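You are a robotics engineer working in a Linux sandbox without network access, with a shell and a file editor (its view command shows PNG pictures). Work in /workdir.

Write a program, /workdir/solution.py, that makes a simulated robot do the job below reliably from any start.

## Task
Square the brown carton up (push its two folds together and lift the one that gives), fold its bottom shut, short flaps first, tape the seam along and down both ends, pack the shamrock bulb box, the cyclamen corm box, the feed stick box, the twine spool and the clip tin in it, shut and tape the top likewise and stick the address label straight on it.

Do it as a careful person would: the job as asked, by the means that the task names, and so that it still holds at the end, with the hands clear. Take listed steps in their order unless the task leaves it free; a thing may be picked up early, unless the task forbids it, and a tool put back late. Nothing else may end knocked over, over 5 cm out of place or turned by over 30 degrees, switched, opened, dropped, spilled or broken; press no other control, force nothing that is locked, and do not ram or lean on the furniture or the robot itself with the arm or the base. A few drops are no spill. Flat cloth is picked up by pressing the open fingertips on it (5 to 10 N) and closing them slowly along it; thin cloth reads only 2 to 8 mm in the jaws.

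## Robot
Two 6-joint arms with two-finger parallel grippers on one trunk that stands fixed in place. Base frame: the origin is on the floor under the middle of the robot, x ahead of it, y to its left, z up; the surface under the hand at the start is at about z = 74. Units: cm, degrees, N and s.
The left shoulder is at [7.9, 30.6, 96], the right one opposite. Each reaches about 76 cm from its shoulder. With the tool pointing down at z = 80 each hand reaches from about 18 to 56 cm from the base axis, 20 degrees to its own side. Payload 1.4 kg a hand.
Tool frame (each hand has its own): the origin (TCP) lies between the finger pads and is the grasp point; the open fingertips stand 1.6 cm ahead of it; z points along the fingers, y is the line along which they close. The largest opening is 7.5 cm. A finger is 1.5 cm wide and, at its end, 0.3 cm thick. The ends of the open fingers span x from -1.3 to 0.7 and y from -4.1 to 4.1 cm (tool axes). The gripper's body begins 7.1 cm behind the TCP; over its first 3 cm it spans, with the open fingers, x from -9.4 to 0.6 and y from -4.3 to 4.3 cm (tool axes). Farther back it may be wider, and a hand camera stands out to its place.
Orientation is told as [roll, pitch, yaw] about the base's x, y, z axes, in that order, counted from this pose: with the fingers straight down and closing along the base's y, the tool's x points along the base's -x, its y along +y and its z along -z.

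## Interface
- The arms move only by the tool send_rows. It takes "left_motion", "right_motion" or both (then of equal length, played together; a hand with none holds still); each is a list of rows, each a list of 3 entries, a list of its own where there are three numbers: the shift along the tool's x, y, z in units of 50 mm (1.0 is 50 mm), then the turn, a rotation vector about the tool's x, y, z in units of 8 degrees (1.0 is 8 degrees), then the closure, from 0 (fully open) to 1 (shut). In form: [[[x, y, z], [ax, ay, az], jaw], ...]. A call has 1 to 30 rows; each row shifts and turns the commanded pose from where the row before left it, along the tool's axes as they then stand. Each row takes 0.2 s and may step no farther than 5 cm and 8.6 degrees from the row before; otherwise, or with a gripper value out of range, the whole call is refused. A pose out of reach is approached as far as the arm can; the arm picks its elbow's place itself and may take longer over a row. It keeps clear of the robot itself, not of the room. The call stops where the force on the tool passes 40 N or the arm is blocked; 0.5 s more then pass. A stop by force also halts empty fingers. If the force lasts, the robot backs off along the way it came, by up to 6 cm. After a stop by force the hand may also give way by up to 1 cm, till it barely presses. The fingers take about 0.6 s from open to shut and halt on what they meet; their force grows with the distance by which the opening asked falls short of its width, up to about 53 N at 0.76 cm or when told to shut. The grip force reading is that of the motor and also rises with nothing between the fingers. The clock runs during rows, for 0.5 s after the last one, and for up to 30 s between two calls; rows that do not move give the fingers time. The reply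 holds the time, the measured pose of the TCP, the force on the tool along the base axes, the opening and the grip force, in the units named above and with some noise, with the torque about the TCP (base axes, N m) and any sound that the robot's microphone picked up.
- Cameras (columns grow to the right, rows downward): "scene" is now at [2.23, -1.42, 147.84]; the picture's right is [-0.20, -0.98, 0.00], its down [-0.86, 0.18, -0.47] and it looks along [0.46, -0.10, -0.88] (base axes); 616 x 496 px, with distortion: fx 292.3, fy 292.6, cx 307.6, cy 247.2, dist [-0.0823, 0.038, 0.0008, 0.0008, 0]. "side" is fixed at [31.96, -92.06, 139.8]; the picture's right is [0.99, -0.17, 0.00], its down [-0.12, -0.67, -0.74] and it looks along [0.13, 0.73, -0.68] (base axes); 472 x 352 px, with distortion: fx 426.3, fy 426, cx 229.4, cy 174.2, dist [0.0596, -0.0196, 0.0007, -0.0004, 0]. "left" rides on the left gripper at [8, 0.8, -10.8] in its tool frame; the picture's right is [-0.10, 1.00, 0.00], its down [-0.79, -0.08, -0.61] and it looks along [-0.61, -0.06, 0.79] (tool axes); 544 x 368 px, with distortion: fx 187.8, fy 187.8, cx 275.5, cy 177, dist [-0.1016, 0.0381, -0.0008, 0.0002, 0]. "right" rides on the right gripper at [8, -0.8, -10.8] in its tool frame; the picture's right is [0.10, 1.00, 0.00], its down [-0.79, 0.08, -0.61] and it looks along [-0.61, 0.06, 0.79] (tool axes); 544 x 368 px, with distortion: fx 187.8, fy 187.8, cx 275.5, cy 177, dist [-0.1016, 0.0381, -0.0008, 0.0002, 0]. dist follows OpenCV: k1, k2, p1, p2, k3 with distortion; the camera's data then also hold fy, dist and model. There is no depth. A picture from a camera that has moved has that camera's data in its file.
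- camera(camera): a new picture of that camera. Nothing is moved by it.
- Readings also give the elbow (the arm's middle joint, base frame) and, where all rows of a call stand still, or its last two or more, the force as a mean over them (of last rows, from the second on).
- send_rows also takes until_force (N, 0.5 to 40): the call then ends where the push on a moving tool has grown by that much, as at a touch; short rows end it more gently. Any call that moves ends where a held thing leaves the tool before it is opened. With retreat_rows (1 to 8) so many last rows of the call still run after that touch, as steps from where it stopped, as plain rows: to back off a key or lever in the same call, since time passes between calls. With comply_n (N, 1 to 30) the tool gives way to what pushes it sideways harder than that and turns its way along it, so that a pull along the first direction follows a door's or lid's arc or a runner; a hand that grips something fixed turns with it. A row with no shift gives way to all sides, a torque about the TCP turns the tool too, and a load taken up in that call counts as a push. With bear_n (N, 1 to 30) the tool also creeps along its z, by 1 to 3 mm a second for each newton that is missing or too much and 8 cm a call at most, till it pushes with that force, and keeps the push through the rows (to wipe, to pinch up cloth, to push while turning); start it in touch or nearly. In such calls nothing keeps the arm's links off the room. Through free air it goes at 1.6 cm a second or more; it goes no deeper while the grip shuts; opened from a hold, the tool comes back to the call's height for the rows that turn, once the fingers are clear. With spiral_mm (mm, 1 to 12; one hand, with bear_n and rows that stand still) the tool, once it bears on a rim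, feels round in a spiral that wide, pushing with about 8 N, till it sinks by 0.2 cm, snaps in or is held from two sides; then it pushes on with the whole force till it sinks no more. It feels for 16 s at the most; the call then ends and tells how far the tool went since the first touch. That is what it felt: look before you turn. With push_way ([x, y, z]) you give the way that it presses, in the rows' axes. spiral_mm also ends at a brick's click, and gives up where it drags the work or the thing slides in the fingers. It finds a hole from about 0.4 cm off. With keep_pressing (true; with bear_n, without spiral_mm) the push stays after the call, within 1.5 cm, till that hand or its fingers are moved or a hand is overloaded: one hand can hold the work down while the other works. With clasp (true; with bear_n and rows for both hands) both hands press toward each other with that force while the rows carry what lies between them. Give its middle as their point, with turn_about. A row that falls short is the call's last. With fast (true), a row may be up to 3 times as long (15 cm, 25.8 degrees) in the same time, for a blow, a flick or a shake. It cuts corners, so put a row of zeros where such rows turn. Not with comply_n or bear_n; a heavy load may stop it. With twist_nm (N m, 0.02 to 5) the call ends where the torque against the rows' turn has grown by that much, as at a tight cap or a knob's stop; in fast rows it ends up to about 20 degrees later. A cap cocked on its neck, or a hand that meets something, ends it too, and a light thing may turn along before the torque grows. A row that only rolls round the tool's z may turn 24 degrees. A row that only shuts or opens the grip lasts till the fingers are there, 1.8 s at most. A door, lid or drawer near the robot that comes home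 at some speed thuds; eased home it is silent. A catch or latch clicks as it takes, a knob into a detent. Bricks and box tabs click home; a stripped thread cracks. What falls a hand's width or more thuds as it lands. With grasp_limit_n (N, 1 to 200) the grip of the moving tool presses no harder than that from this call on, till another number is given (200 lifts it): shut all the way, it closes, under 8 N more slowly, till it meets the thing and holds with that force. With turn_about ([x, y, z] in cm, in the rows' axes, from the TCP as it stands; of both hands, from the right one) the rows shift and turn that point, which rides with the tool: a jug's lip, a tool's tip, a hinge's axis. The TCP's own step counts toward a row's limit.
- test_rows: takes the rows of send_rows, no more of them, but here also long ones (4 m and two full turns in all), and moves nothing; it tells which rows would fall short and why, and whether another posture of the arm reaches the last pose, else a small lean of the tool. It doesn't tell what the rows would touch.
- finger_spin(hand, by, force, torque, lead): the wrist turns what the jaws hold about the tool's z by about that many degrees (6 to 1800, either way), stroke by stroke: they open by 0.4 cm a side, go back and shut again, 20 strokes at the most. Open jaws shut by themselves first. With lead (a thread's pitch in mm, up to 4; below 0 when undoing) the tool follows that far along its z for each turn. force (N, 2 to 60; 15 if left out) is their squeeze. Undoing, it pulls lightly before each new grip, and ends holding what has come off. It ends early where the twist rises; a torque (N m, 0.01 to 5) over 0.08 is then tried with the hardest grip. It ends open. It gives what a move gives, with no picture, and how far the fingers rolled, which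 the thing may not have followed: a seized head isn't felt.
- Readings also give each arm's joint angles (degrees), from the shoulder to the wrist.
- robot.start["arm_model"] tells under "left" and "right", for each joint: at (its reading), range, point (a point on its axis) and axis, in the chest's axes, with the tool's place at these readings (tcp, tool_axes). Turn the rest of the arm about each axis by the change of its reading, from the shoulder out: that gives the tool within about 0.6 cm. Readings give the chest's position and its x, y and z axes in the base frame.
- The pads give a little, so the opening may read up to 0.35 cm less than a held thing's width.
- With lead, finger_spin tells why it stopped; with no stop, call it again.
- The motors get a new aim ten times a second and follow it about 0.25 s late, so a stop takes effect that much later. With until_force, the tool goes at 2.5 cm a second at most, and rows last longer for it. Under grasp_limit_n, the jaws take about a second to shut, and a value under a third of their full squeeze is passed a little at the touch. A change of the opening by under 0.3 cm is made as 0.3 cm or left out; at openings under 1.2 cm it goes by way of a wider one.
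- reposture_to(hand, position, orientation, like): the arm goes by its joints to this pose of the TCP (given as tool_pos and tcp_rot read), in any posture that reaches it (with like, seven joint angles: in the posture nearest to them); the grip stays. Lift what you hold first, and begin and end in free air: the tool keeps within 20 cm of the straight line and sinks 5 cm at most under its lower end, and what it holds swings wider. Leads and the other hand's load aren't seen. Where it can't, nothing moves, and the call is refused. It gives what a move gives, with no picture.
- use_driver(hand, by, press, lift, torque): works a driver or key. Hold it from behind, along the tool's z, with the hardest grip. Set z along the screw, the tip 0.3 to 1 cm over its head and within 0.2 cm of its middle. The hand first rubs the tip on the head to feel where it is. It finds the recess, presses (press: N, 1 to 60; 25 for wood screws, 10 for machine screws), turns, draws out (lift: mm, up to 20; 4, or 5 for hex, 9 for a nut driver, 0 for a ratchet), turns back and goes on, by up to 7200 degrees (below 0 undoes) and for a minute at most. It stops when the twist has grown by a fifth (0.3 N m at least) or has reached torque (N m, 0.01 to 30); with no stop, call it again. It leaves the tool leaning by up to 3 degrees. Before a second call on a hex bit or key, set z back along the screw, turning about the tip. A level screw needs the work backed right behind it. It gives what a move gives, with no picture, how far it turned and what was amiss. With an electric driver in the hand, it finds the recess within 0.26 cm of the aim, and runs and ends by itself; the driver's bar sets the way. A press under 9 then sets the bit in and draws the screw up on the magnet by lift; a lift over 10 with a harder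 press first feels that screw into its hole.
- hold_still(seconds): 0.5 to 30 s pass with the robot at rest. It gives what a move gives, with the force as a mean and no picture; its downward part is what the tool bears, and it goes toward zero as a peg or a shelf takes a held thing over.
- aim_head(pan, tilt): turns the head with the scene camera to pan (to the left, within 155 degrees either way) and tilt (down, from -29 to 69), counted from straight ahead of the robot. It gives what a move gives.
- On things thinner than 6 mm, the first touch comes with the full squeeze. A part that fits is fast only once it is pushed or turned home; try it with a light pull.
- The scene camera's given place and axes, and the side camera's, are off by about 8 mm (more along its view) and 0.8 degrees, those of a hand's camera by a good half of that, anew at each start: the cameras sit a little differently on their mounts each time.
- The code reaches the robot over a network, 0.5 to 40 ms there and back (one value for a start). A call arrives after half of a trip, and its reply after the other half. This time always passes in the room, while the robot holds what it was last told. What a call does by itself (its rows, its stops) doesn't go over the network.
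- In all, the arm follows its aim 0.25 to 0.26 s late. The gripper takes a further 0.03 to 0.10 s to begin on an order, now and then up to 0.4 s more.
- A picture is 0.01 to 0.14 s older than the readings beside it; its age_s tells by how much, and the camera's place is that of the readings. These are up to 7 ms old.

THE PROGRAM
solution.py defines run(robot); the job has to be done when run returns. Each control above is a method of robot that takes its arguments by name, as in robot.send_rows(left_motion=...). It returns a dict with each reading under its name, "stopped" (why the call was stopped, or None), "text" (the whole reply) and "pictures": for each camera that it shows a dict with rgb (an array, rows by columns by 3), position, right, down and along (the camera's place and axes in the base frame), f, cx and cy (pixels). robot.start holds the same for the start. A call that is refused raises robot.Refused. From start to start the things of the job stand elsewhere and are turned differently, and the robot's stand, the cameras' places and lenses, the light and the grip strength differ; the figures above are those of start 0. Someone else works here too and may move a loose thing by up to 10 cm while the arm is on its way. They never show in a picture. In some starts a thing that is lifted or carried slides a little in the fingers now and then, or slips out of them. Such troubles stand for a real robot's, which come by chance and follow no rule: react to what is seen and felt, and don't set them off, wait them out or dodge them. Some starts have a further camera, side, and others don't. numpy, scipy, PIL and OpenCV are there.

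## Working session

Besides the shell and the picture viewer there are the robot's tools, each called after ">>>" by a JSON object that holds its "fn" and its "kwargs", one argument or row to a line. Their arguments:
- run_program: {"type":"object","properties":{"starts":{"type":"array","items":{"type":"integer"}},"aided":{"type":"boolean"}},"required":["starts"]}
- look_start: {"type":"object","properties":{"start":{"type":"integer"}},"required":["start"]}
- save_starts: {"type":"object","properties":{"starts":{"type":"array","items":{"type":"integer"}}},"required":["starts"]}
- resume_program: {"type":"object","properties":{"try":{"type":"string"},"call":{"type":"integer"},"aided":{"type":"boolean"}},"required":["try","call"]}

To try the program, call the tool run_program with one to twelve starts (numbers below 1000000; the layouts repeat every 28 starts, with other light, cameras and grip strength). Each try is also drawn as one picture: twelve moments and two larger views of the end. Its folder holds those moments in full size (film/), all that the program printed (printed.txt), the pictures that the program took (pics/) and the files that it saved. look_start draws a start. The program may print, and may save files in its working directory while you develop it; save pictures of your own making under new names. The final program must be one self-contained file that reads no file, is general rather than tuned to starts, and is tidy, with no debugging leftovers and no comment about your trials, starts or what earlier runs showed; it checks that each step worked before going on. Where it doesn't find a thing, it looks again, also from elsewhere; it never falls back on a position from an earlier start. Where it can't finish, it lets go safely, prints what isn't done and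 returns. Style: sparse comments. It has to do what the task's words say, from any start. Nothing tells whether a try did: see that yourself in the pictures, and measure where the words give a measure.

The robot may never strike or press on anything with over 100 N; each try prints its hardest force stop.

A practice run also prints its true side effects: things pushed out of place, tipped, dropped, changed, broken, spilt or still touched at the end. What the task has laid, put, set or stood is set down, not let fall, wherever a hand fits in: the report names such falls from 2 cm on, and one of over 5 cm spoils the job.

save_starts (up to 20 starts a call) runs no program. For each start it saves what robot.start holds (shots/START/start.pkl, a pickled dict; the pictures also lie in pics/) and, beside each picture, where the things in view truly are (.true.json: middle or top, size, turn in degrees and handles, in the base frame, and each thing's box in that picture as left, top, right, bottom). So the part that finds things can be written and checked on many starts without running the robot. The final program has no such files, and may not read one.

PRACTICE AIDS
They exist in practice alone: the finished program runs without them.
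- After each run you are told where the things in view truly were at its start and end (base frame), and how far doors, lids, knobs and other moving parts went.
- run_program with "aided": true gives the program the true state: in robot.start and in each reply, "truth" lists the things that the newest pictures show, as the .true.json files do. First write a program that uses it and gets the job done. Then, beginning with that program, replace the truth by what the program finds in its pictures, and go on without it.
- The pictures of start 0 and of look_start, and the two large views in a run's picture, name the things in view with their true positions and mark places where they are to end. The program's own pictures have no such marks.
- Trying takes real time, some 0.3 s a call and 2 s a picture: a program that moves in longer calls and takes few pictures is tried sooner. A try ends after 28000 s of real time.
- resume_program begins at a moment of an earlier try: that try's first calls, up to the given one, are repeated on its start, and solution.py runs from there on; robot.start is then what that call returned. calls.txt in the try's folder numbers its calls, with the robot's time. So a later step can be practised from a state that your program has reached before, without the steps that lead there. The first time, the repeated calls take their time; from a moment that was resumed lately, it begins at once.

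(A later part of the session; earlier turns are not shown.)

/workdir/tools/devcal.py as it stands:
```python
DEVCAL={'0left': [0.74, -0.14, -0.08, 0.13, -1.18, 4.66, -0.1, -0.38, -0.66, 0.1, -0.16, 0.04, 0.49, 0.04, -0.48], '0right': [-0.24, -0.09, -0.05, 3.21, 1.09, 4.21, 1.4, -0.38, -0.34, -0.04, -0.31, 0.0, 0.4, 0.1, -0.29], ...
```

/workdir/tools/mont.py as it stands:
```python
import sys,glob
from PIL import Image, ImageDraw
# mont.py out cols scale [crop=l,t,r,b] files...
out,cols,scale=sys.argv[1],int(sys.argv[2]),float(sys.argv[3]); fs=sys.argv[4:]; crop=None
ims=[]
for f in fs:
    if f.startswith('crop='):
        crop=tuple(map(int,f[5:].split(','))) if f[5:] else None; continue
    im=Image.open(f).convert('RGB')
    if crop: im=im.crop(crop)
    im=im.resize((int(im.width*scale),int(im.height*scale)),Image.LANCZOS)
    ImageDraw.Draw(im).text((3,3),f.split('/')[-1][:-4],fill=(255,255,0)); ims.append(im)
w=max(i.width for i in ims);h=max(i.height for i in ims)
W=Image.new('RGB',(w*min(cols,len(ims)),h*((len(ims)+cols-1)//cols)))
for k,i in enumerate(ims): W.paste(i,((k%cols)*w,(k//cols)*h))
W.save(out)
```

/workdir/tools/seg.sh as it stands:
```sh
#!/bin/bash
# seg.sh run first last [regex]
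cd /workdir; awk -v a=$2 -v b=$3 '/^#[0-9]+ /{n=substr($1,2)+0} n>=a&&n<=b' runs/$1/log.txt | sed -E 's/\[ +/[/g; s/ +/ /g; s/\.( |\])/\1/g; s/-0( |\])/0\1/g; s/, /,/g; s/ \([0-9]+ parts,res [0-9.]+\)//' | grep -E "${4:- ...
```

```bash
cd /workdir; ls runs | tail -14; ls runs/121_start149 | head; cat runs/121_start149/printed.txt; cat runs/121_start155/printed.txt; ls runs/121_start149/pics | head -60; cat tools/mk.sh; cat exp/job.py
```

```text
119_start36
120_start36
121_start148
121_start149
121_start150
121_start152
121_start153
121_start154
121_start155
121_start158
121_start160
121_start162
121_start163
121_start167
calls.txt
film
film.png
pics
printed.txt
solution.py
Trouble in standing the carton up: the carton did not come to its place.
Trouble in standing the carton up: the carton did not come to its place.
Trouble in standing the carton up: the carton did not come to its place.
Trouble in standing the carton up: the carton did not come to its place.
Trouble in standing the carton up: the carton did not come to its place.
Trouble in standing the carton up: the carton did not come to its place.
Trouble in standing the carton up: the carton did not come to its place.
Trouble in standing the carton up: the carton did not come to its place.
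Not done: standing the carton up; folding the bottom flaps; shutting and taping the bottom; turning the carton over; packing; folding the top flaps; shutting and taping the top; sticking the label on.
Trouble in shutting and taping the bottom: the tape did not take on the seam.
Trouble in shutting and taping the bottom: the long flap was not gripped.
Trouble in shutting and taping the bottom: the long flap was not gripped.
Trouble in shutting and taping the bottom: the long flap was not gripped.
Trouble in shutting and taping the bottom: the long flap was not gripped.
Trouble in shutting and taping the bottom: the long flap was not gripped.
Trouble in shutting and taping the bottom: the long flap was not gripped.
Trouble in shutting and taping the bottom: the long flap was not gripped.
Not done: shutting and taping the bottom; turning the carton over; packing; folding the top flaps; shutting and taping the top; sticking the label on.
000_left.json
000_left.png
000_right.json
000_right.png
000_scene.json
000_scene.png
000_side.json
000_side.png
005_scene.json
005_scene.png
011_left.json
011_left.png
016_left.json
016_left.png
020_left.json
020_left.png
024_left.json
024_left.png
028_left.json
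028_left.png
032_left.json
032_left.png
040_right.json
040_right.png
044_right.json
044_right.png
048_right.json
048_right.png
052_right.json
052_right.png
056_right.json
056_right.png
060_right.json
060_right.png
063_scene.json
063_scene.png
069_left.json
069_left.png
080_left.json
080_left.png
094_scene.json
094_scene.png
102_scene.json
102_scene.png
107_scene.json
107_scene.png
124_scene.json
124_scene.png
125_scene.json
125_scene.png
131_scene.json
131_scene.png
132_scene.json
132_scene.png
137_scene.json
137_scene.png
144_scene.json
144_scene.png
148_scene.json
148_scene.png
#!/bin/bash
# usage: mk.sh experiment.py [run_dir call]  -> solution.py = src/* + dbg + experiment (+ replay)
cd /workdir
cat src/*.py tools/devcal.py tools/dbg.py $1 > solution.py
SRC=None; N=0
if [ -n "$2" ]; then SRC="'$(ls -d /workdir/runs/$2*)'"; N=$3; fi
cat >> solution.py <<X

_run = run
def run(robot):
    try: _run(Proxy(robot, $SRC, $N))
    except Exception: print(_tb.format_exc())
X
python3 -m py_compile solution.py

import sys as _sys
_KINDS={c.__name__:c for c in (Box,Carton,Item,Arm)}
def _plain(o):
    if type(o).__name__ in _KINDS: return {'__kind':type(o).__name__,**{k:_plain(v) for k,v in vars(o).items()}}
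    if isinstance(o,dict): return {k:_plain(v) for k,v in o.items()}
    if type(o) in (list,tuple): return type(o)(_plain(v) for v in o)
    return o
def _live(o):
    if isinstance(o,dict) and '__kind' in o:
        x=object.__new__(_KINDS[o['__kind']]); x.__dict__.update({k:_live(v) for k,v in o.items() if k!='__kind'}); return x
    if isinstance(o,dict): return {k:_live(v) for k,v in o.items()}
    if type(o) in (list,tuple): return type(o)(_live(v) for v in o)
    return o
def save_job(job,step):
    d=dict(v=2,step=step,job={k:v for k,v in vars(job).items() if k not in('rig','room')},rig={k:v for k,v in vars(job.rig).items() if k not in('robot','last')},room={k:v for k,v in vars(job.room).items() if k!='rig'})
    _pk.dump(_plain(d),open(f'state{Proxy.me.n}.pkl','wb'))
def load_job(job):
    import os,shutil,glob
    px=Proxy.me
    have=[int(os.path.basename(f)[5:-4]) for f in glob.glob(px.source+'/state*.pkl')]
    for k in have:
        if k<px.upto: shutil.copy(f'{px.source}/state{k}.pkl','.')
    have=[k for k in have if k<=px.upto]
    if not have: return 0
    n=max(have); d=_live(_pk.load(open(f'{px.source}/state{n}.pkl','rb')))
    for rec in px.old[1:n+1]:
        _pk.dump(rec,px.out)
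        if rec[0]!='camera': job.rig.last=px.unpack(rec[2])
    px.n=n; px.newest=px.unpack(px.old[n][2])
    if n==px.upto: print("======== live from",n)
    vars(job).update({k:v for k,v in d["job"].items() if k!="cam"}); vars(job.rig).update(d['rig']); vars(job.room).update(d['room'])
    return d['step'] if 'v' in d else [0,1,2,3,3,4,5,6,7,7,8,9,10][d['step']]
def _where():
    f=_sys._getframe(2); names=[]
    while f and len(names)<3:
        n=f.f_code.co_name
        if n not in('follow','must','move','travel','<dictcomp>','<listcomp>','<genexpr>','run','roll','_w') and not n.startswith('_'): names.append(n)
        f=f.f_back
    return '<'.join(names[:2])
def _spy(cls,name,after):
    old=getattr(cls,name)
    def _w(self,*a,**k):
        r=old(self,*a,**k); after(self,r,*a,**k); return r
    setattr(cls,name,_w)
def _played(rig,r,tracks,options):
    t=f"#{Proxy.me.n} {rig.last['clock']:.0f}s {_where()}"
    for h in tracks:
        p,R=rig.pose(h)
        t+=f" | {h[0]} p{p.round(1)} e{(p-tracks[h][-1][0]).round(1)} a{np.linalg.norm(rotvec(R@tracks[h][-1][1].T)):.0f} F{rig.force(h).round(0)} o{rig.opening(h)}"
    print(t)
_spy(Rig,'play',_played)
_track=track; _fits=[]
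def track(*a):
    r=_track(*a); _fits.append(f'{r[1]:.2f}/{r[2]:.2f}'); return r
def _carton(job,r,*a,**k):
    print(f"#{Proxy.me.n} SEE {_where()} carton {r.middle.round(1)} way {bearing(r.axes[:,0]):.1f} shear {r.shear:.0f} fits {' '.join(_fits)}"); _fits.clear()
    if any('carton' in t['name'] for t in Proxy.me.newest.get('truth',[])): true_carton(r)
_spy(Eyes,'see_carton',_carton)
def _tt(name):
    t=T(name); return '' if not t else f" TRUE {t.get('centre',t.get('top'))} y{t.get('yaw')} t{t.get('tilt')}"
def _item(job,r,name,cam,*a):
    i=job.items.get(name); print(f"#{Proxy.me.n} SEE {name} by {cam.name}: "+(f"{i.middle.round(1)} y{i.yaw:.0f}" if r else 'NOT FOUND')+_tt(name))
_spy(Eyes,'see_item',_item)
_spy(Eyes,'see_gun',lambda job,r,cam,*a: print(f"#{Proxy.me.n} SEE gun by {cam.name}: {job.gun.round(1) if r else 'NOT FOUND'}"+_tt('red tape gun')))
_spy(Eyes,'see_feeder',lambda job,r,cam,*a: print(f"#{Proxy.me.n} SEE feeder by {cam.name}: {job.feeder.round(1) if r else 'NOT FOUND'}"+_tt('address label')))
_fl=find_label
def find_label(cam,pinch,way,*a):
    r=_fl(cam,pinch,way,*a); print(f"#{Proxy.me.n} SEE label expected {pinch.round(1)} {way:.1f}: "+(f"{r[0].round(1)} {r[1]:.1f}" if r else 'NOT FOUND')+_tt('address label')); return r
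_fr=find_roller
def find_roller(cam,middle,axes):
    r=_fr(cam,middle,axes); j=_JOB[0]; ex,ey,top=j.carton.frame(); F=np.column_stack([ex,ey,Z]); t=T('red tape gun')
    print(f"#{Proxy.me.n} SEE roller model {((middle+axes@ROLLER-top)@F).round(1)} seen {None if r is None else ((r-top)@F).round(1)} middle {((middle-top)@F).round(1)}"+(f" TRUE {((vec(*t['centre'])-top)@F).round(1)}" if t else '')); return r
_JOB=[]
_get=Proxy.__getattr__
def _loud(self,name):
    call=_get(self,name)
    def _c(**k):
        r=call(**k)
        if name!='camera':
            e=extra(r)
            if e or r.get('stopped'): print(f"     >> #{self.n}",r.get('stopped') or '',e[:300])
        return r
    return _c
Proxy.__getattr__=_loud
UPTO=99
def run(robot):
    job=Job(robot); _JOB.append(job); first=load_job(job) if robot.source else 0; job.tacked|=job.taped
    for i,(name,step) in enumerate(job.steps()):
        if i<first: continue
        if not job.loads: save_job(job,i)
        if i>=UPTO: break
        print(f"=== STEP {i} {name} at call {Proxy.me.n} clock {job.rig.last['clock']:.0f} cpu {_time.process_time():.0f}")
        if not job.attempt(name,step): print('=== GAVE UP',name); return
    print(f"=== DONE at call {Proxy.me.n} clock {job.rig.last['clock']:.0f}")
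```

View /workdir/runs/121_start149/film.png

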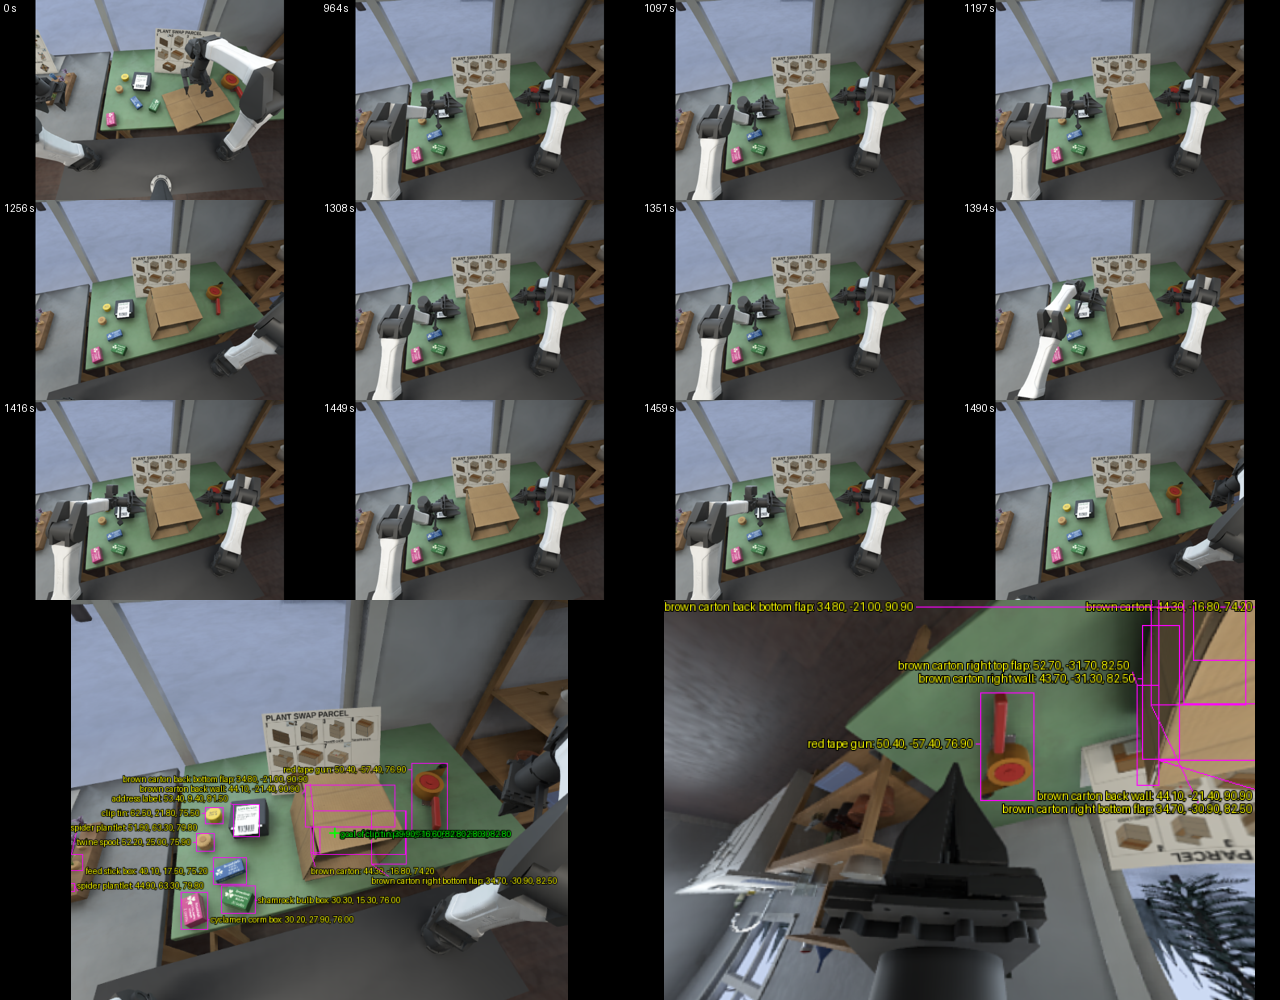

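```bash
cd /workdir; sed -n 100,175p runs/121_start149/calls.txt | cut -c1-160; ls runs/121_start149/pics | grep png | tr '\n' ' '
```

```text
100 246.8 s send_rows
101 250.5 s send_rows
102 250.6 s camera
103 250.9 s camera
104 258.7 s send_rows
105 264.1 s send_rows
106 268.5 s send_rows
107 268.6 s camera
108 275.1 s send_rows
109 276.1 s send_rows
110 281.6 s send_rows
111 286.7 s send_rows
112 290.7 s send_rows
113 290.7 s camera
114 295.6 s send_rows
115 299.4 s send_rows
116 303.2 s send_rows
117 303.2 s camera
118 304.8 s send_rows
119 306.9 s send_rows
120 308.3 s send_rows
121 310.4 s send_rows
122 314.2 s send_rows
123 315.3 s send_rows
124 316.3 s send_rows
125 317.2 s send_rows
126 320.2 s send_rows
127 322.1 s send_rows
128 322.1 s camera
129 322.4 s camera
130 325.1 s send_rows
131 329.1 s send_rows
132 332.9 s send_rows
133 337.1 s send_rows
134 337.1 s camera
135 337.4 s camera
136 344.3 s send_rows
137 349.6 s send_rows
138 353.9 s send_rows
139 354.0 s camera
140 359.3 s send_rows
141 360.5 s send_rows
142 366.4 s send_rows
143 372.1 s send_rows
144 376.1 s send_rows
145 376.1 s camera
146 381.1 s send_rows
147 384.9 s send_rows
148 388.7 s send_rows
149 388.7 s camera
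150 390.2 s send_rows
151 392.3 s send_rows
152 393.7 s send_rows
153 395.8 s send_rows
154 397.6 s send_rows
155 398.5 s send_rows
156 399.4 s send_rows
157 400.4 s send_rows
158 403.3 s send_rows
159 405.4 s send_rows
160 405.4 s camera
161 405.7 s camera
162 408.4 s send_rows
163 412.4 s send_rows
164 416.1 s send_rows
165 420.5 s send_rows
166 420.6 s camera
167 420.8 s camera
168 425.5 s send_rows
169 429.2 s send_rows
170 433.1 s send_rows
171 433.1 s camera
172 434.6 s send_rows
173 436.8 s send_rows
174 438.1 s send_rows
175 440.3 s send_rows
000_left.png 000_right.png 000_scene.png 000_side.png 005_scene.png 011_left.png 016_left.png 020_left.png 024_left.png 028_left.png 032_left.png 040_right.png 044_right.png 048_right.png 052_right.png 056_right.png 060_right.png 063_scene.png 069_left.png 080_left.png 094_scene.png 102_scene.png 107_scene.png 124_scene.png 125_scene.png 131_scene.png 132_scene.png 137_scene.png 144_scene.png 148_scene.png 160_scene.png 161_scene.png 166_scene.png 167_scene.png 171_scene.png 178_scene.png 182_scene.png 193_scene.png 194_scene.png 199_scene.png 200_scene.png 204_scene.png 215_scene.png 216_scene.png 221_scene.png 222_scene.png 226_scene.png 242_scene.png 257_scene.png 261_scene.png 270_scene.png 271_scene.png 274_scene.png 277_scene.png 286_scene.png 287_scene.png 290_scene.png 293_scene.png 302_scene.png 303_scene.png 306_scene.png 309_scene.png 318_scene.png 319_scene.png 323_scene.png 329_scene.png 330_scene.png 334_scene.png 343_scene.png 344_scene.png 347_scene.png 350_scene.png 359_scene.png 360_scene.png 363_scene.png 366_scene.png 375_scene.png 376_scene.png 379_scene.png 382_scene.png 391_scene.png 392_scene.png 396_scene.png 402_scene.png 403_scene.png 407_scene.png 416_scene.png 417_scene.png 420_scene.png 423_scene.png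 432_scene.png 433_scene.png 436_scene.png 439_scene.png 448_scene.png 449_scene.png 452_scene.png 455_scene.png 464_scene.png 465_scene.png 469_scene.png 475_scene.png 476_scene.png 480_scene.png 489_scene.png 490_scene.png 493_scene.png 496_scene.png 505_scene.png 506_scene.png 509_scene.png 512_scene.png 521_scene.png 522_scene.png 525_scene.png 528_scene.png 537_scene.png 538_scene.png 542_scene.png 548_scene.png 549_scene.png 553_scene.png 562_scene.png 563_scene.png 566_scene.png 569_scene.png 578_scene.png 579_scene.png 582_scene.png 585_scene.png 594_scene.png 595_scene.png 598_scene.png 601_scene.png 610_scene.png 611_scene.png 615_scene.png 621_scene.png 622_scene.png 626_scene.png 635_scene.png 636_scene.png 639_scene.png 642_scene.png 651_scene.png 652_scene.png 655_scene.png 658_scene.png 667_scene.png 668_scene.png 671_scene.png 674_scene.png 683_scene.png 684_scene.png 688_scene.png 694_scene.png 695_scene.png 699_scene.png 708_scene.png 709_scene.png 712_scene.png 715_scene.png 724_scene.png 725_scene.png 728_scene.png 731_scene.png 740_scene.png 741_scene.png 744_scene.png 747_scene.png 756_scene.png 757_scene.png 761_scene.png 767_scene.png 768_scene.png 772_scene.png 781_scene.png 782_scene.png 785_scene.png 788_scene.png 797_scene.png 800_scene.png 803_scene.png 812_scene.png 813_scene.png 816_scene.png 819_scene.png 828_scene.png 829_scene.png 833_scene.png 
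```

```bash
cd /workdir; P=runs/121_start149/pics; python3 tools/mont.py v/a.png 5 1.1 crop=200,150,480,400 $P/{094,102,107,124,131,137,144,148,160,166,171,178,182,193,199,204,215,221,226,242,257,261,270,274,286}_scene.png; sed -n 225,290p runs/121_start149/calls.txt | tr '\n' ';'
```

```text
225 575.2 s send_rows;226 575.3 s camera;227 577.4 s send_rows;228 579.0 s send_rows;229 581.1 s send_rows;230 582.5 s send_rows;231 583.8 s send_rows;232 584.6 s send_rows;233 586.0 s send_rows;234 588.1 s send_rows;235 588.1 s camera;236 588.4 s camera;237 593.3 s send_rows;238 594.0 s send_rows;239 594.1 s camera;240 596.8 s send_rows;241 597.8 s send_rows;242 597.8 s camera;243 600.0 s send_rows;244 601.6 s send_rows;245 603.2 s send_rows;246 604.6 s send_rows;247 605.6 s send_rows;248 606.4 s send_rows;249 607.8 s send_rows;250 609.7 s send_rows;251 609.7 s camera;252 610.0 s camera;253 614.0 s send_rows;254 614.9 s send_rows;255 615.0 s camera;256 617.6 s send_rows;257 618.8 s send_rows;258 618.8 s camera;259 620.9 s send_rows;260 622.5 s send_rows;261 624.2 s send_rows;262 625.2 s send_rows;263 626.1 s send_rows;264 626.9 s send_rows;265 628.3 s send_rows;266 630.1 s send_rows;267 630.1 s camera;268 630.4 s camera;269 634.9 s send_rows;270 635.9 s send_rows;271 635.9 s camera;272 638.8 s send_rows;273 640.0 s send_rows;274 640.0 s camera;275 642.2 s send_rows;276 643.7 s send_rows;277 645.6 s send_rows;278 646.5 s send_rows;279 647.6 s send_rows;280 648.4 s send_rows;281 649.7 s send_rows;282 651.5 s send_rows;283 651.6 s camera;284 651.8 s camera;285 653.0 s send_rows;286 654.4 s send_rows;287 655.6 s send_rows;288 655.6 s camera;289 661.6 s send_rows;290 666.3 s send_rows;
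```

View /workdir/v/a.png

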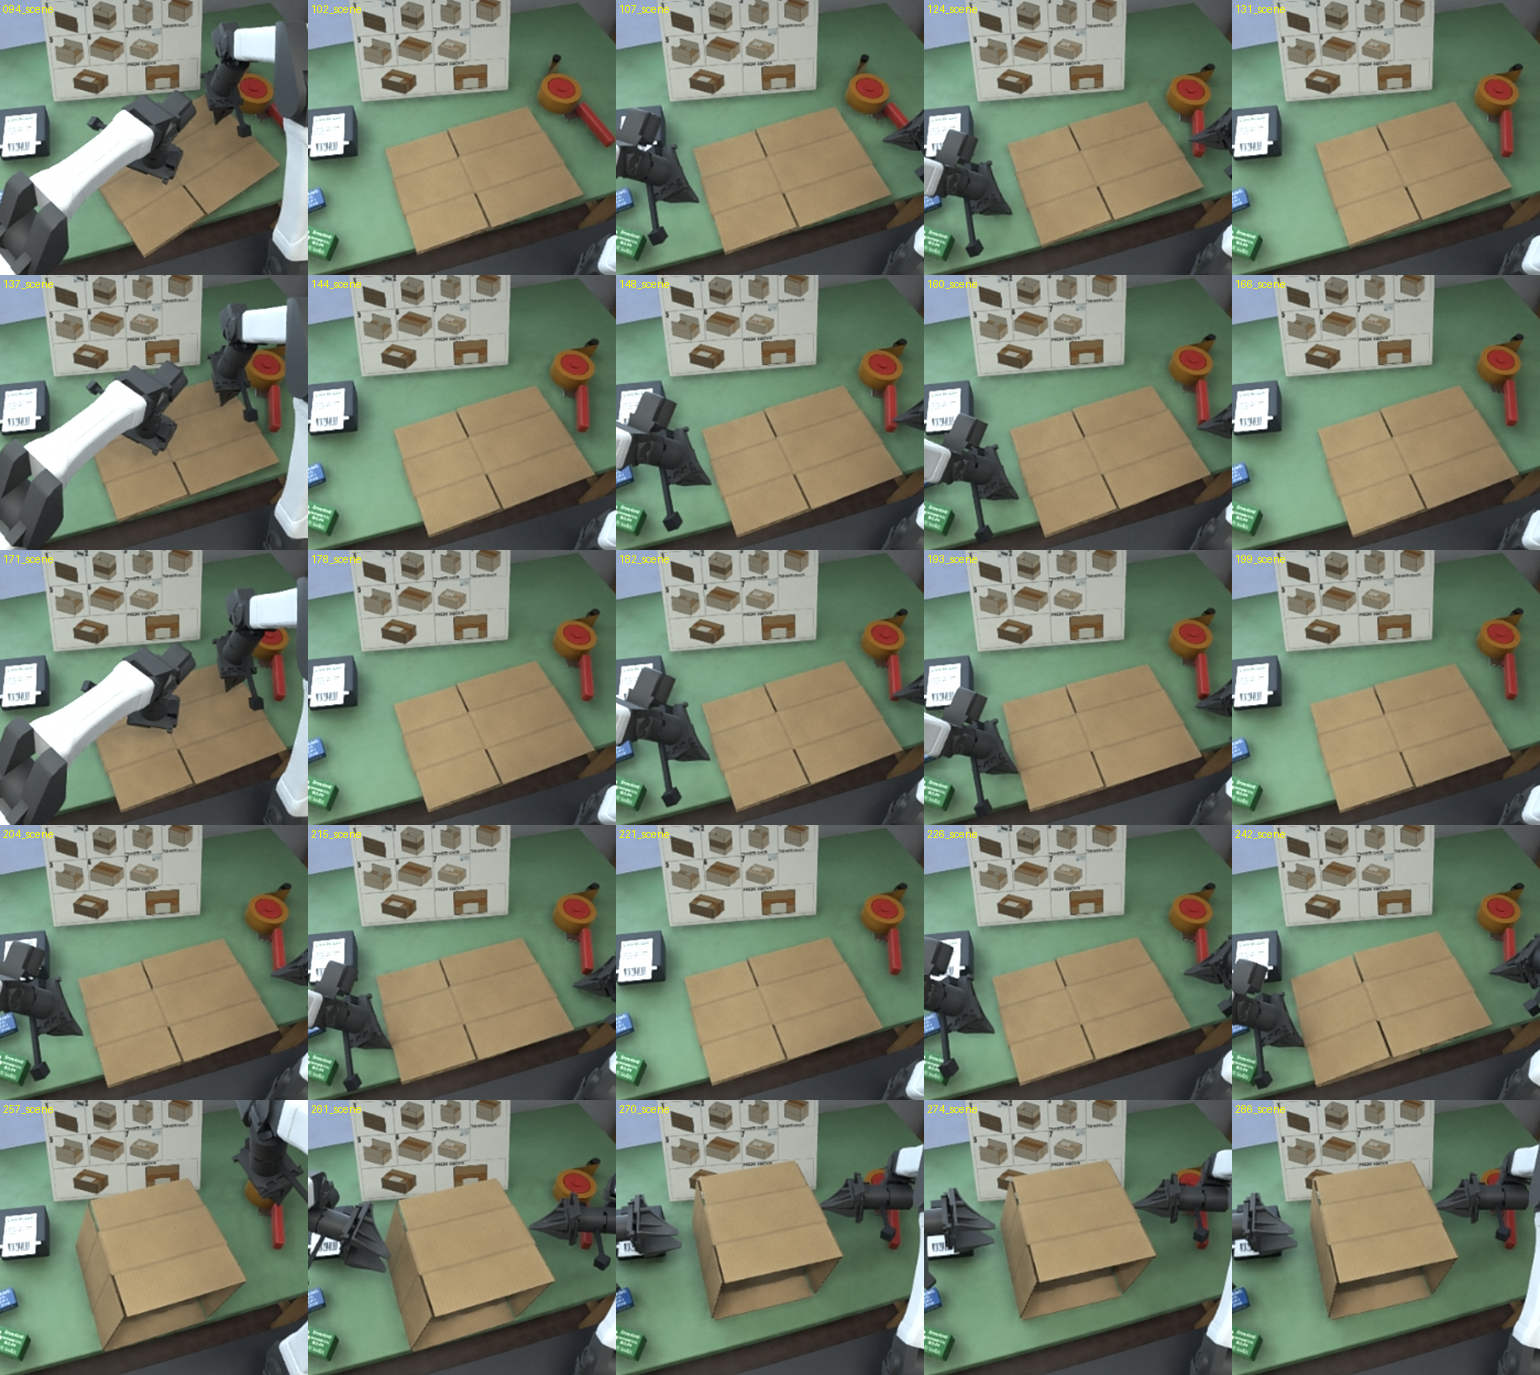

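```bash
cd /workdir; for d in runs/11[0-9]_* runs/10[0-9]_*; do [ -f $d/log.txt ] || continue; s=$(awk '/=== STEP 1/{f=1} /=== STEP 3/{f=0} f&&/SEE.*carton/{for(i=1;i<=NF;i++) if($i=="shear" && $(i+1)>30) printf "%s ", $(i+1)}' $d/log.txt); [ -n "$s" ] && echo "$(basename $d): $s"; done | tail -70; sed -n '/def in_the_way/,/def pack/p' src/k_pack.py | head -90
```

```text
111_start13: 88 87 88 88 92 92 90 90 90 
111_start19: 86 86 86 86 87 87 91 90 90 
111_start2: 88 88 88 88 90 90 91 
111_start20: 85 86 77 76 86 86 90 90 92 
111_start23: 87 88 88 88 85 84 91 90 90 
111_start24: 87 87 87 87 88 88 93 90 90 
111_start25: 88 88 88 88 90 90 90 90 90 
111_start26: 88 88 90 90 91 90 90 
111_start27: 88 88 88 88 89 89 92 90 90 
111_start5: 88 88 88 88 92 92 90 90 90 
111_start7: 89 89 89 89 87 87 91 90 90 
111_start8: 88 87 91 91 90 90 90 
116_start28: 87 87 87 87 87 87 91 90 90 
116_start30: 88 88 88 88 89 89 92 90 90 
116_start33: 88 88 88 88 89 89 91 90 90 
116_start35: 90 89 90 89 86 86 93 90 90 
116_start38: 89 89 89 89 89 89 91 90 90 
116_start40: 88 88 89 89 88 88 91 90 90 
116_start41: 88 88 88 88 93 93 91 90 90 
116_start45: 86 86 87 87 89 89 90 90 90 
116_start48: 87 87 88 88 88 88 92 
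116_start49: 89 88 89 89 90 89 91 90 90 
116_start50: 88 88 88 88 90 90 91 90 90 
116_start55: 90 89 90 89 88 88 92 90 90 
118_start29: 89 89 85 85 91 
118_start31: 89 88 89 89 88 88 93 
118_start34: 86 87 87 87 88 
118_start36: 88 88 88 87 91 
118_start37: 45 45 86 86 87 87 85 85 93 
118_start39: 87 87 87 87 90 89 91 90 90 
118_start44: 88 87 88 88 92 92 91 
118_start52: 86 86 87 87 90 90 91 
118_start53: 88 87 88 88 90 90 91 
118_start54: 88 88 89 89 92 
118_start56: 87 87 87 88 88 88 91 
118_start69: 87 87 88 88 92 92 90 
103_start13: 88 88 88 88 89 89 91 91 91 91 
103_start15: 89 89 90 90 89 89 90 90 90 90 90 90 
103_start2: 88 88 88 88 85 85 92 92 92 92 
103_start22: 88 88 88 88 88 88 92 92 92 92 
103_start3: 88 88 89 88 85 85 94 94 94 94 
103_start6: 87 87 87 87 86 86 92 92 92 92 
103_start7: 90 90 91 91 86 86 91 91 91 91 
103_start8: 87 86 87 87 86 86 92 92 92 92 
103_start9: 87 86 86 86 86 86 92 92 92 92 
104_start0: 87 87 87 87 86 86 92 
104_start11: 86 86 86 86 89 89 89 90 90 90 90 90 90 90 90 90 90 
104_start13: 88 88 88 88 91 91 90 90 90 90 90 90 90 90 90 90 90 
104_start17: 85 85 77 77 86 86 86 87 93 90 90 90 90 90 90 90 90 90 90 90 90 90 90 90 90 90 90 90 90 90 90 90 90 90 90 90 90 90 90 90 90 90 90 90 90 90 90 90 90 90 90 90 
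104_start2: 88 88 88 88 87 87 92 90 90 90 90 90 90 90 
104_start20: 85 85 74 73 85 85 92 92 97 97 95 96 96 96 96 96 96 96 96 96 96 96 96 96 95 95 95 96 96 96 97 97 97 97 96 96 96 96 96 96 96 96 94 94 94 94 95 95 95 95 92 92 94 94 93 94 
104_start22: 87 87 88 88 88 88 92 90 90 90 90 90 90 90 90 
104_start3: 88 88 88 88 88 88 92 90 90 90 90 90 90 90 90 
104_start6: 85 85 77 77 86 86 86 87 92 90 90 90 90 90 90 90 90 
104_start7: 89 89 89 89 90 90 90 90 90 90 90 90 90 90 90 90 90 90 90 90 90 90 90 90 90 90 90 90 90 90 90 90 90 90 90 90 90 90 90 90 90 90 90 90 90 90 90 90 90 90 90 90 90 90 90 90 
104_start8: 88 88 89 89 87 87 91 90 90 90 90 90 90 90 90 90 90 90 90 90 90 90 90 90 90 90 90 90 90 90 90 90 90 90 90 90 90 90 90 90 90 90 90 90 90 90 90 90 90 90 90 90 90 90 90 90 
104_start9: 86 86 86 86 91 91 91 90 90 90 90 90 90 90 90 
105_start8: 90 90 90 90 90 90 90 90 
108_start1: 88 87 87 90 90 
108_start10: 88 88 88 88 88 88 92 90 90 
108_start12: 88 87 88 88 87 87 91 90 90 
108_start14: 88 88 88 88 88 88 92 90 90 
108_start15: 92 91 85 85 91 90 90 
108_start16: 88 88 88 88 92 92 91 90 90 
108_start18: 91 90 90 90 86 86 92 90 90 
108_start19: 85 86 86 86 87 86 90 
108_start21: 89 89 89 89 88 87 90 90 90 
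108_start23: 87 86 87 87 91 91 91 
108_start4: 91 90 90 90 89 89 91 90 90 
108_start5: 89 89 88 88 92 92 90 
    def in_the_way(self, zones, margin):
        return [name for name, item in self.items.items()
                if name not in self.packed and any(z.distance(item.rim()).min() < margin for z in zones)]

    def clear(self, zones, margin=1.7):
        """Gives True if anything had to be moved."""
        for count in range(12):
            blocking = self.in_the_way(zones, margin)
            if not blocking:
                return count > 0
            self.shift_one(blocking, zones, SLOTS)
        raise Failed("the work place could not be cleared")

    def pack_item(self, name):
```

```bash
cd /workdir; ls runs/121_start155/pics | grep png | tr '\n' ' ' | cut -c280-; tail -3 runs/121_start155/calls.txt; ls runs/121_start155/film
```

```text
.png 104_scene.png 109_scene.png 126_scene.png 143_scene.png 147_scene.png 156_scene.png 159_scene.png 168_scene.png 175_scene.png 177_scene.png 188_scene.png 191_right.png 201_right.png 205_scene.png 214_scene.png 216_scene.png 225_scene.png 231_scene.png 233_right.png 238_scene.png 246_scene.png 252_right.png 259_scene.png 260_scene.png 263_right.png 272_right.png 276_scene.png 281_scene.png 287_scene.png 288_scene.png 291_scene.png 295_scene.png 301_scene.png 302_scene.png 305_scene.png 309_scene.png 315_scene.png 316_scene.png 319_scene.png 323_scene.png 329_scene.png 330_scene.png 333_scene.png 337_scene.png 343_scene.png 344_scene.png 347_scene.png 351_scene.png 357_scene.png 358_scene.png 361_scene.png 365_scene.png 370_right.png 379_right.png 
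341 881.0 s send_rows
342 881.1 s camera
343 885.0 s send_rows
00_0s.png
01_95s.png
02_188s.png
03_365s.png
04_463s.png
05_608s.png
06_656s.png
07_728s.png
08_751s.png
09_790s.png
10_825s.png
11_885s.png
```

```bash
cd /workdir; P=runs/121_start155/pics; python3 tools/mont.py v/a.png 3 2 crop=220,150,480,400 $P/{225,231,238,246,259,281}_scene.png; sed -n 205,250p runs/121_start155/calls.txt | tr '\n' ';'; W=230 tools/seg.sh 118_start56 1 2000 'tape_|Trouble|roller' | head -60
```

```text
205 523.2 s send_rows;206 526.3 s send_rows;207 527.7 s send_rows;208 531.4 s send_rows;209 536.9 s send_rows;210 538.1 s send_rows;211 538.1 s camera;212 547.1 s send_rows;213 548.5 s send_rows;214 549.5 s send_rows;215 551.3 s send_rows;216 552.9 s send_rows;217 552.9 s camera;218 559.7 s send_rows;219 564.3 s send_rows;220 569.9 s send_rows;221 572.1 s send_rows;222 574.0 s send_rows;223 574.1 s camera;224 575.7 s camera;225 578.5 s send_rows;226 583.8 s send_rows;227 583.8 s camera;228 585.9 s send_rows;229 586.9 s send_rows;230 588.6 s send_rows;231 590.0 s send_rows;232 591.4 s send_rows;233 592.3 s send_rows;234 593.7 s send_rows;235 595.2 s send_rows;236 595.3 s camera;237 603.3 s send_rows;238 608.1 s send_rows;239 608.1 s camera;240 610.1 s send_rows;241 611.2 s send_rows;242 612.0 s send_rows;243 613.4 s send_rows;244 613.4 s camera;245 621.6 s send_rows;246 626.2 s send_rows;247 632.0 s send_rows;248 634.2 s send_rows;249 636.2 s send_rows;250 636.3 s camera;#197 467s hold_shut<tape_seam | r p[48.7 -19.9 96.5] e[-0.1 -0.2 0.2] a0 F[2 1 6] o0.0
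#200 473s hold_shut<tape_seam | r p[48.5 -20.1 94.4] e[0 -0.4 0 ] a1 F[1 0 17] o0.0
#201 SEE hold_shut<tape_seam carton [43.1 -17.8 87.7] way -46.8 shear 90 fits 0.50/0.00
#205 490s hold_shut<tape_seam | l p[35.4 -12 94.7] e[-0.6 -0.9 0.5] a3 F[-3 2 11] o7.48
#206 493s hold_shut<tape_seam | r p[50.2 -22.7 100.3] e[-1.1 0 -1.2] a5 F[2 0 0] o0.0
#208 SEE hold_shut<tape_seam carton [42.9 -17.8 87.7] way -45.9 shear 90 fits 0.47/0.00
#211 502s take_gun<tape_seam | r p[45.1 -59.4 77 ] e[0 -0.1 0.4] a0 F[0 1 2] o5.59
#212 503s take_gun<tape_seam | r p[45.1 -59.5 77 ] e[0.1 -0.2 0.4] a0 F[1 -1 1] o2.18
#213 504s take_gun<tape_seam | r p[44.8 -59.5 81.2] e[-0.3 -0.2 -0.4] a0 F[-3 2 -5] o2.18
#215 SEE roller model [19.6 -0.5 -1.2] seen [19.9 -1 -2.3] middle [27.6 -0.5 11.6] TRUE [28 -0.6 10.7]
#216 511s tape_up<tape | r p[61 -34.7 107.2] e[0 -0.2 -0.2] a0 F[3 -3 -3] o2.18
#217 513s tape_up<tape | r p[58.6 -32.2 107.3] e[0 -0.1 -0.1] a1 F[3 -1 -4] o2.18 | l p[35.3 -13.2 94.9] e[-0.3 -0.9 0.4] a3 F[-3 4 16] o7.48
#218 516s tape_up<tape | r p[58 -31.6 111.7] e[-0.5 0.4 0.8] a1 F[5 -5 -4] o2.18 | l p[35.4 -13.2 94.9] e[-0.2 -0.9 0.4] a3 F[-6 6 16] o7.48
#219 517s tape_up<tape | r p[57.9 -31.5 113.5] e[-0.7 0.5 1.2] a2 F[5 -4 -3] o2.18 | l p[35.3 -13.2 94.9] e[-0.3 -0.9 0.4] a3 F[-4 4 17] o7.48
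#220 521s tape_up<tape | r p[55.3 -28.7 115.7] e[0.6 -0.7 -0.1] a3 F[7 -5 -2] o2.18 | l p[35.3 -13.2 94.9] e[-0.3 -0.9 0.4] a3 F[-3 3 18] o7.48
#221 526s tape_along<tape | r p[50.8 -24.7 114.1] e[3.2 -4 -0.7] a15 F[12 -7 -2] o2.22
Trouble in shutting and taping the bottom: the tape did not take on the seam.
#245 592s hold_shut<tape_seam | r p[50.3 -21.3 96.4] e[0.5 0.2 0.2] a2 F[-1 1 4] o0.0
#248 598s hold_shut<tape_seam | r p[50 -21.5 94.4] e[0.4 -0.1 0 ] a1 F[2 0 18] o0.0
#249 SEE hold_shut<tape_seam carton [43 -17.4 87.7] way -45.4 shear 89 fits 0.57/0.00
#252 614s hold_shut<tape_seam | l p[36.7 -9.3 94.4] e[1 1.5 0.1] a3 F[-2 6 13] o7.48
#253 617s hold_shut<tape_seam | r p[50.6 -24.4 99.8] e[-1.7 -0.1 -1.7] a5 F[2 1 0] o0.0
#255 SEE hold_shut<tape_seam carton [43 -17.5 87.7] way -45.2 shear 89 fits 0.54/0.00
#258 625s take_gun<tape_seam | r p[45.3 -59 77.1] e[0.2 0 0.5] a0 F[-3 0 2] o5.63
#259 626s take_gun<tape_seam | r p[45.1 -58.9 76.7] e[0 0.1 0.1] a0 F[0 0 0] o2.18
#260 628s take_gun<tape_seam | r p[45.1 -59 81.2] e[-0.1 0 -0.4] a1 F[1 0 -5] o2.18
#262 SEE roller model [19.2 -0.4 -1.3] seen [19.2 -1 -2.7] middle [27.2 -0.3 11.4] TRUE [27.5 -0.7 10.1]
#263 634s tape_up<tape | r p[61.2 -34.1 107.1] e[0 -0.1 -0.3] a0 F[3 -2 -4] o2.18
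#264 636s tape_up<tape | r p[58.9 -31.8 107.2] e[0 -0.2 -0.1] a0 F[4 -3 -2] o2.18 | l p[37.2 -9.3 94.5] e[0.3 0.1 0 ] a2 F[-2 4 16] o7.48
#265 639s tape_up<tape | r p[58.5 -31.1 111.5] e[-0.3 0.4 0.6] a1 F[3 -3 -6] o2.2 | l p[37.3 -9.4 94.5] e[0.5 0.1 0 ] a2 F[-4 4 18] o7.48
#266 640s tape_up<tape | r p[58.1 -30.8 113.9] e[-0.7 0.7 1.5] a2 F[-2 0 -6] o2.2 | l p[37.3 -9.4 94.5] e[0.4 0.1 0 ] a1 F[-6 5 15] o7.48
#267 644s tape_up<tape | r p[54.8 -27.6 115.7] e[0 0 -0.1] a0 F[3 0 -3] o2.18 | l p[37.2 -9.4 94.4] e[0.3 0.1 0 ] a1 F[-1 3 17] o7.48
#268 650s tape_along<tape | r p[47.7 -20.2 115.6] e[0 0.2 0.8] a1 F[2 -2 5] o2.18
#269 653s unpin<tape_along | l p[35.9 -8.4 98 ] e[0.1 0 -0.5] a1 F[-1 2 -2] o7.5
#271 658s hold_aside<tape_along | l p[41.4 -5.6 94.1] e[-0.1 -0.1 0.3] a1 F[2 -1 9] o0.0
#272 660s hold_aside<tape_along | l p[41.2 -5.7 93.8] e[-0.3 -0.1 -0.1] a1 F[0 3 17] o0.0
#274 672s tape_along<tape | r p[26.9 0.5 111.5] e[0.1 -0.2 0.3] a1 F[0 0 1] o2.18
#275 676s tape_down<tape | r p[22.8 4.5 105.9] e[-0.1 0.1 0.2] a1 F[0 -1 -2] o2.18
#276 677s tape_down<tape | r p[23.3 4.1 105.9] e[-0.6 0.5 0.1] a2 F[-3 3 -4] o2.18
#277 680s tape_down<tape | r p[23.5 3.9 101.9] e[-0.4 0.3 0.6] a2 F[-7 6 -1] o2.2 | l p[41.2 -5.5 93.7] e[-0.4 0 -0.2] a1 F[2 0 17] o0.0
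#278 684s tape_down<tape | r p[29.3 -1.4 108.5] e[-0.1 0.5 2 ] a4 F[-5 5 -1] o2.2 | l p[41.2 -5.5 93.7] e[-0.3 0 -0.1] a1 F[1 0 17] o0.0
#279 689s tape_down<tape | r p[25.6 1.5 116.8] e[-0.2 -0.2 0.1] a1 F[0 -1 -5] o2.2 | l p[41.3 -5.5 93.8] e[-0.3 0 -0.1] a1 F[0 1 17] o0.0
#280 692s unpin<tape_down | l p[40.2 -4.6 97.4] e[-0.3 -0.1 -0.5] a1 F[-1 0 -2] o0.0
#283 708s lay_gun<tape_seam | r p[45.4 -60 77.1] e[0.4 0 0.5] a0 F[3 -1 -3] o2.18
#284 709s lay_gun<tape_seam | r p[45.2 -60 76.9] e[0.2 0 0.3] a0 F[-4 3 1] o2.18
#285 710s lay_gun<tape_seam | r p[45.2 -60 76.9] e[0.2 0 0.3] a0 F[0 0 0] o5.59
#286 711s lay_gun<tape_seam | r p[45.2 -59.6 86.2] e[0 -0.1 -0.3] a0 F[-1 0 -2] o5.59
#288 SEE tape_seam<attempt carton [42.9 -17.4 87.7] way -44.5 shear 89 fits 0.65/0.00
#498 1229s hold_shut<tape_seam | r p[48.6 -19.8 88.5] e[0 -0.1 0.5] a1 F[-5 0 5] o0.07
#501 1235s hold_shut<tape_seam | r p[48.3 -20.3 85.9] e[0 -0.3 -0.1] a2 F[2 0 17] o0.04
#502 SEE hold_shut<tape_seam carton [42.8 -18.6 79.3] way -42.9 shear 90 fits 0.66/0.00
#505 1249s hold_shut<tape_seam | l p[34.7 -13.2 86.3] e[-0.5 -0.8 0.5] a4 F[-2 -3 10] o7.5
#506 1252s hold_shut<tape_seam | r p[50.4 -22.5 92.3] e[-0.9 0.3 -0.7] a6 F[-1 -1 1] o0.09
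#508 SEE hold_shut<tape_seam carton [42.6 -18.5 79.3] way -42.0 shear 90 fits 0.55/0.00
#511 1260s take_gun<tape_seam | r p[45.4 -60.1 77.3] e[0.2 0.2 0.7] a1 F[0 1 1] o5.65
#512 1262s take_gun<tape_seam | r p[45.4 -60.1 77.3] e[0.2 0.2 0.7] a1 F[0 1 1] o2.18
#513 1263s take_gun<tape_seam | r p[44.9 -60 81.2] e[-0.2 0.3 -0.4] a1 F[-3 1 -5] o2.18
#515 SEE roller model [19.4 -0.3 -0.8] seen [19.1 -0.3 -1.8] middle [27.2 -0.3 12 ] TRUE [27.4 0 10.7]
#516 1270s tape_up<tape | r p[61.1 -34.6 98.8] e[-0.1 -0.1 -0.1] a0 F[7 -3 -3] o2.18
#517 1272s tape_up<tape | r p[58.9 -32.4 99.1] e[0.1 -0.2 0.1] a1 F[4 -2 -5] o2.18 | l p[35 -13.9 86.2] e[0.1 -0.3 0.1] a2 F[-1 2 16] o7.46
```

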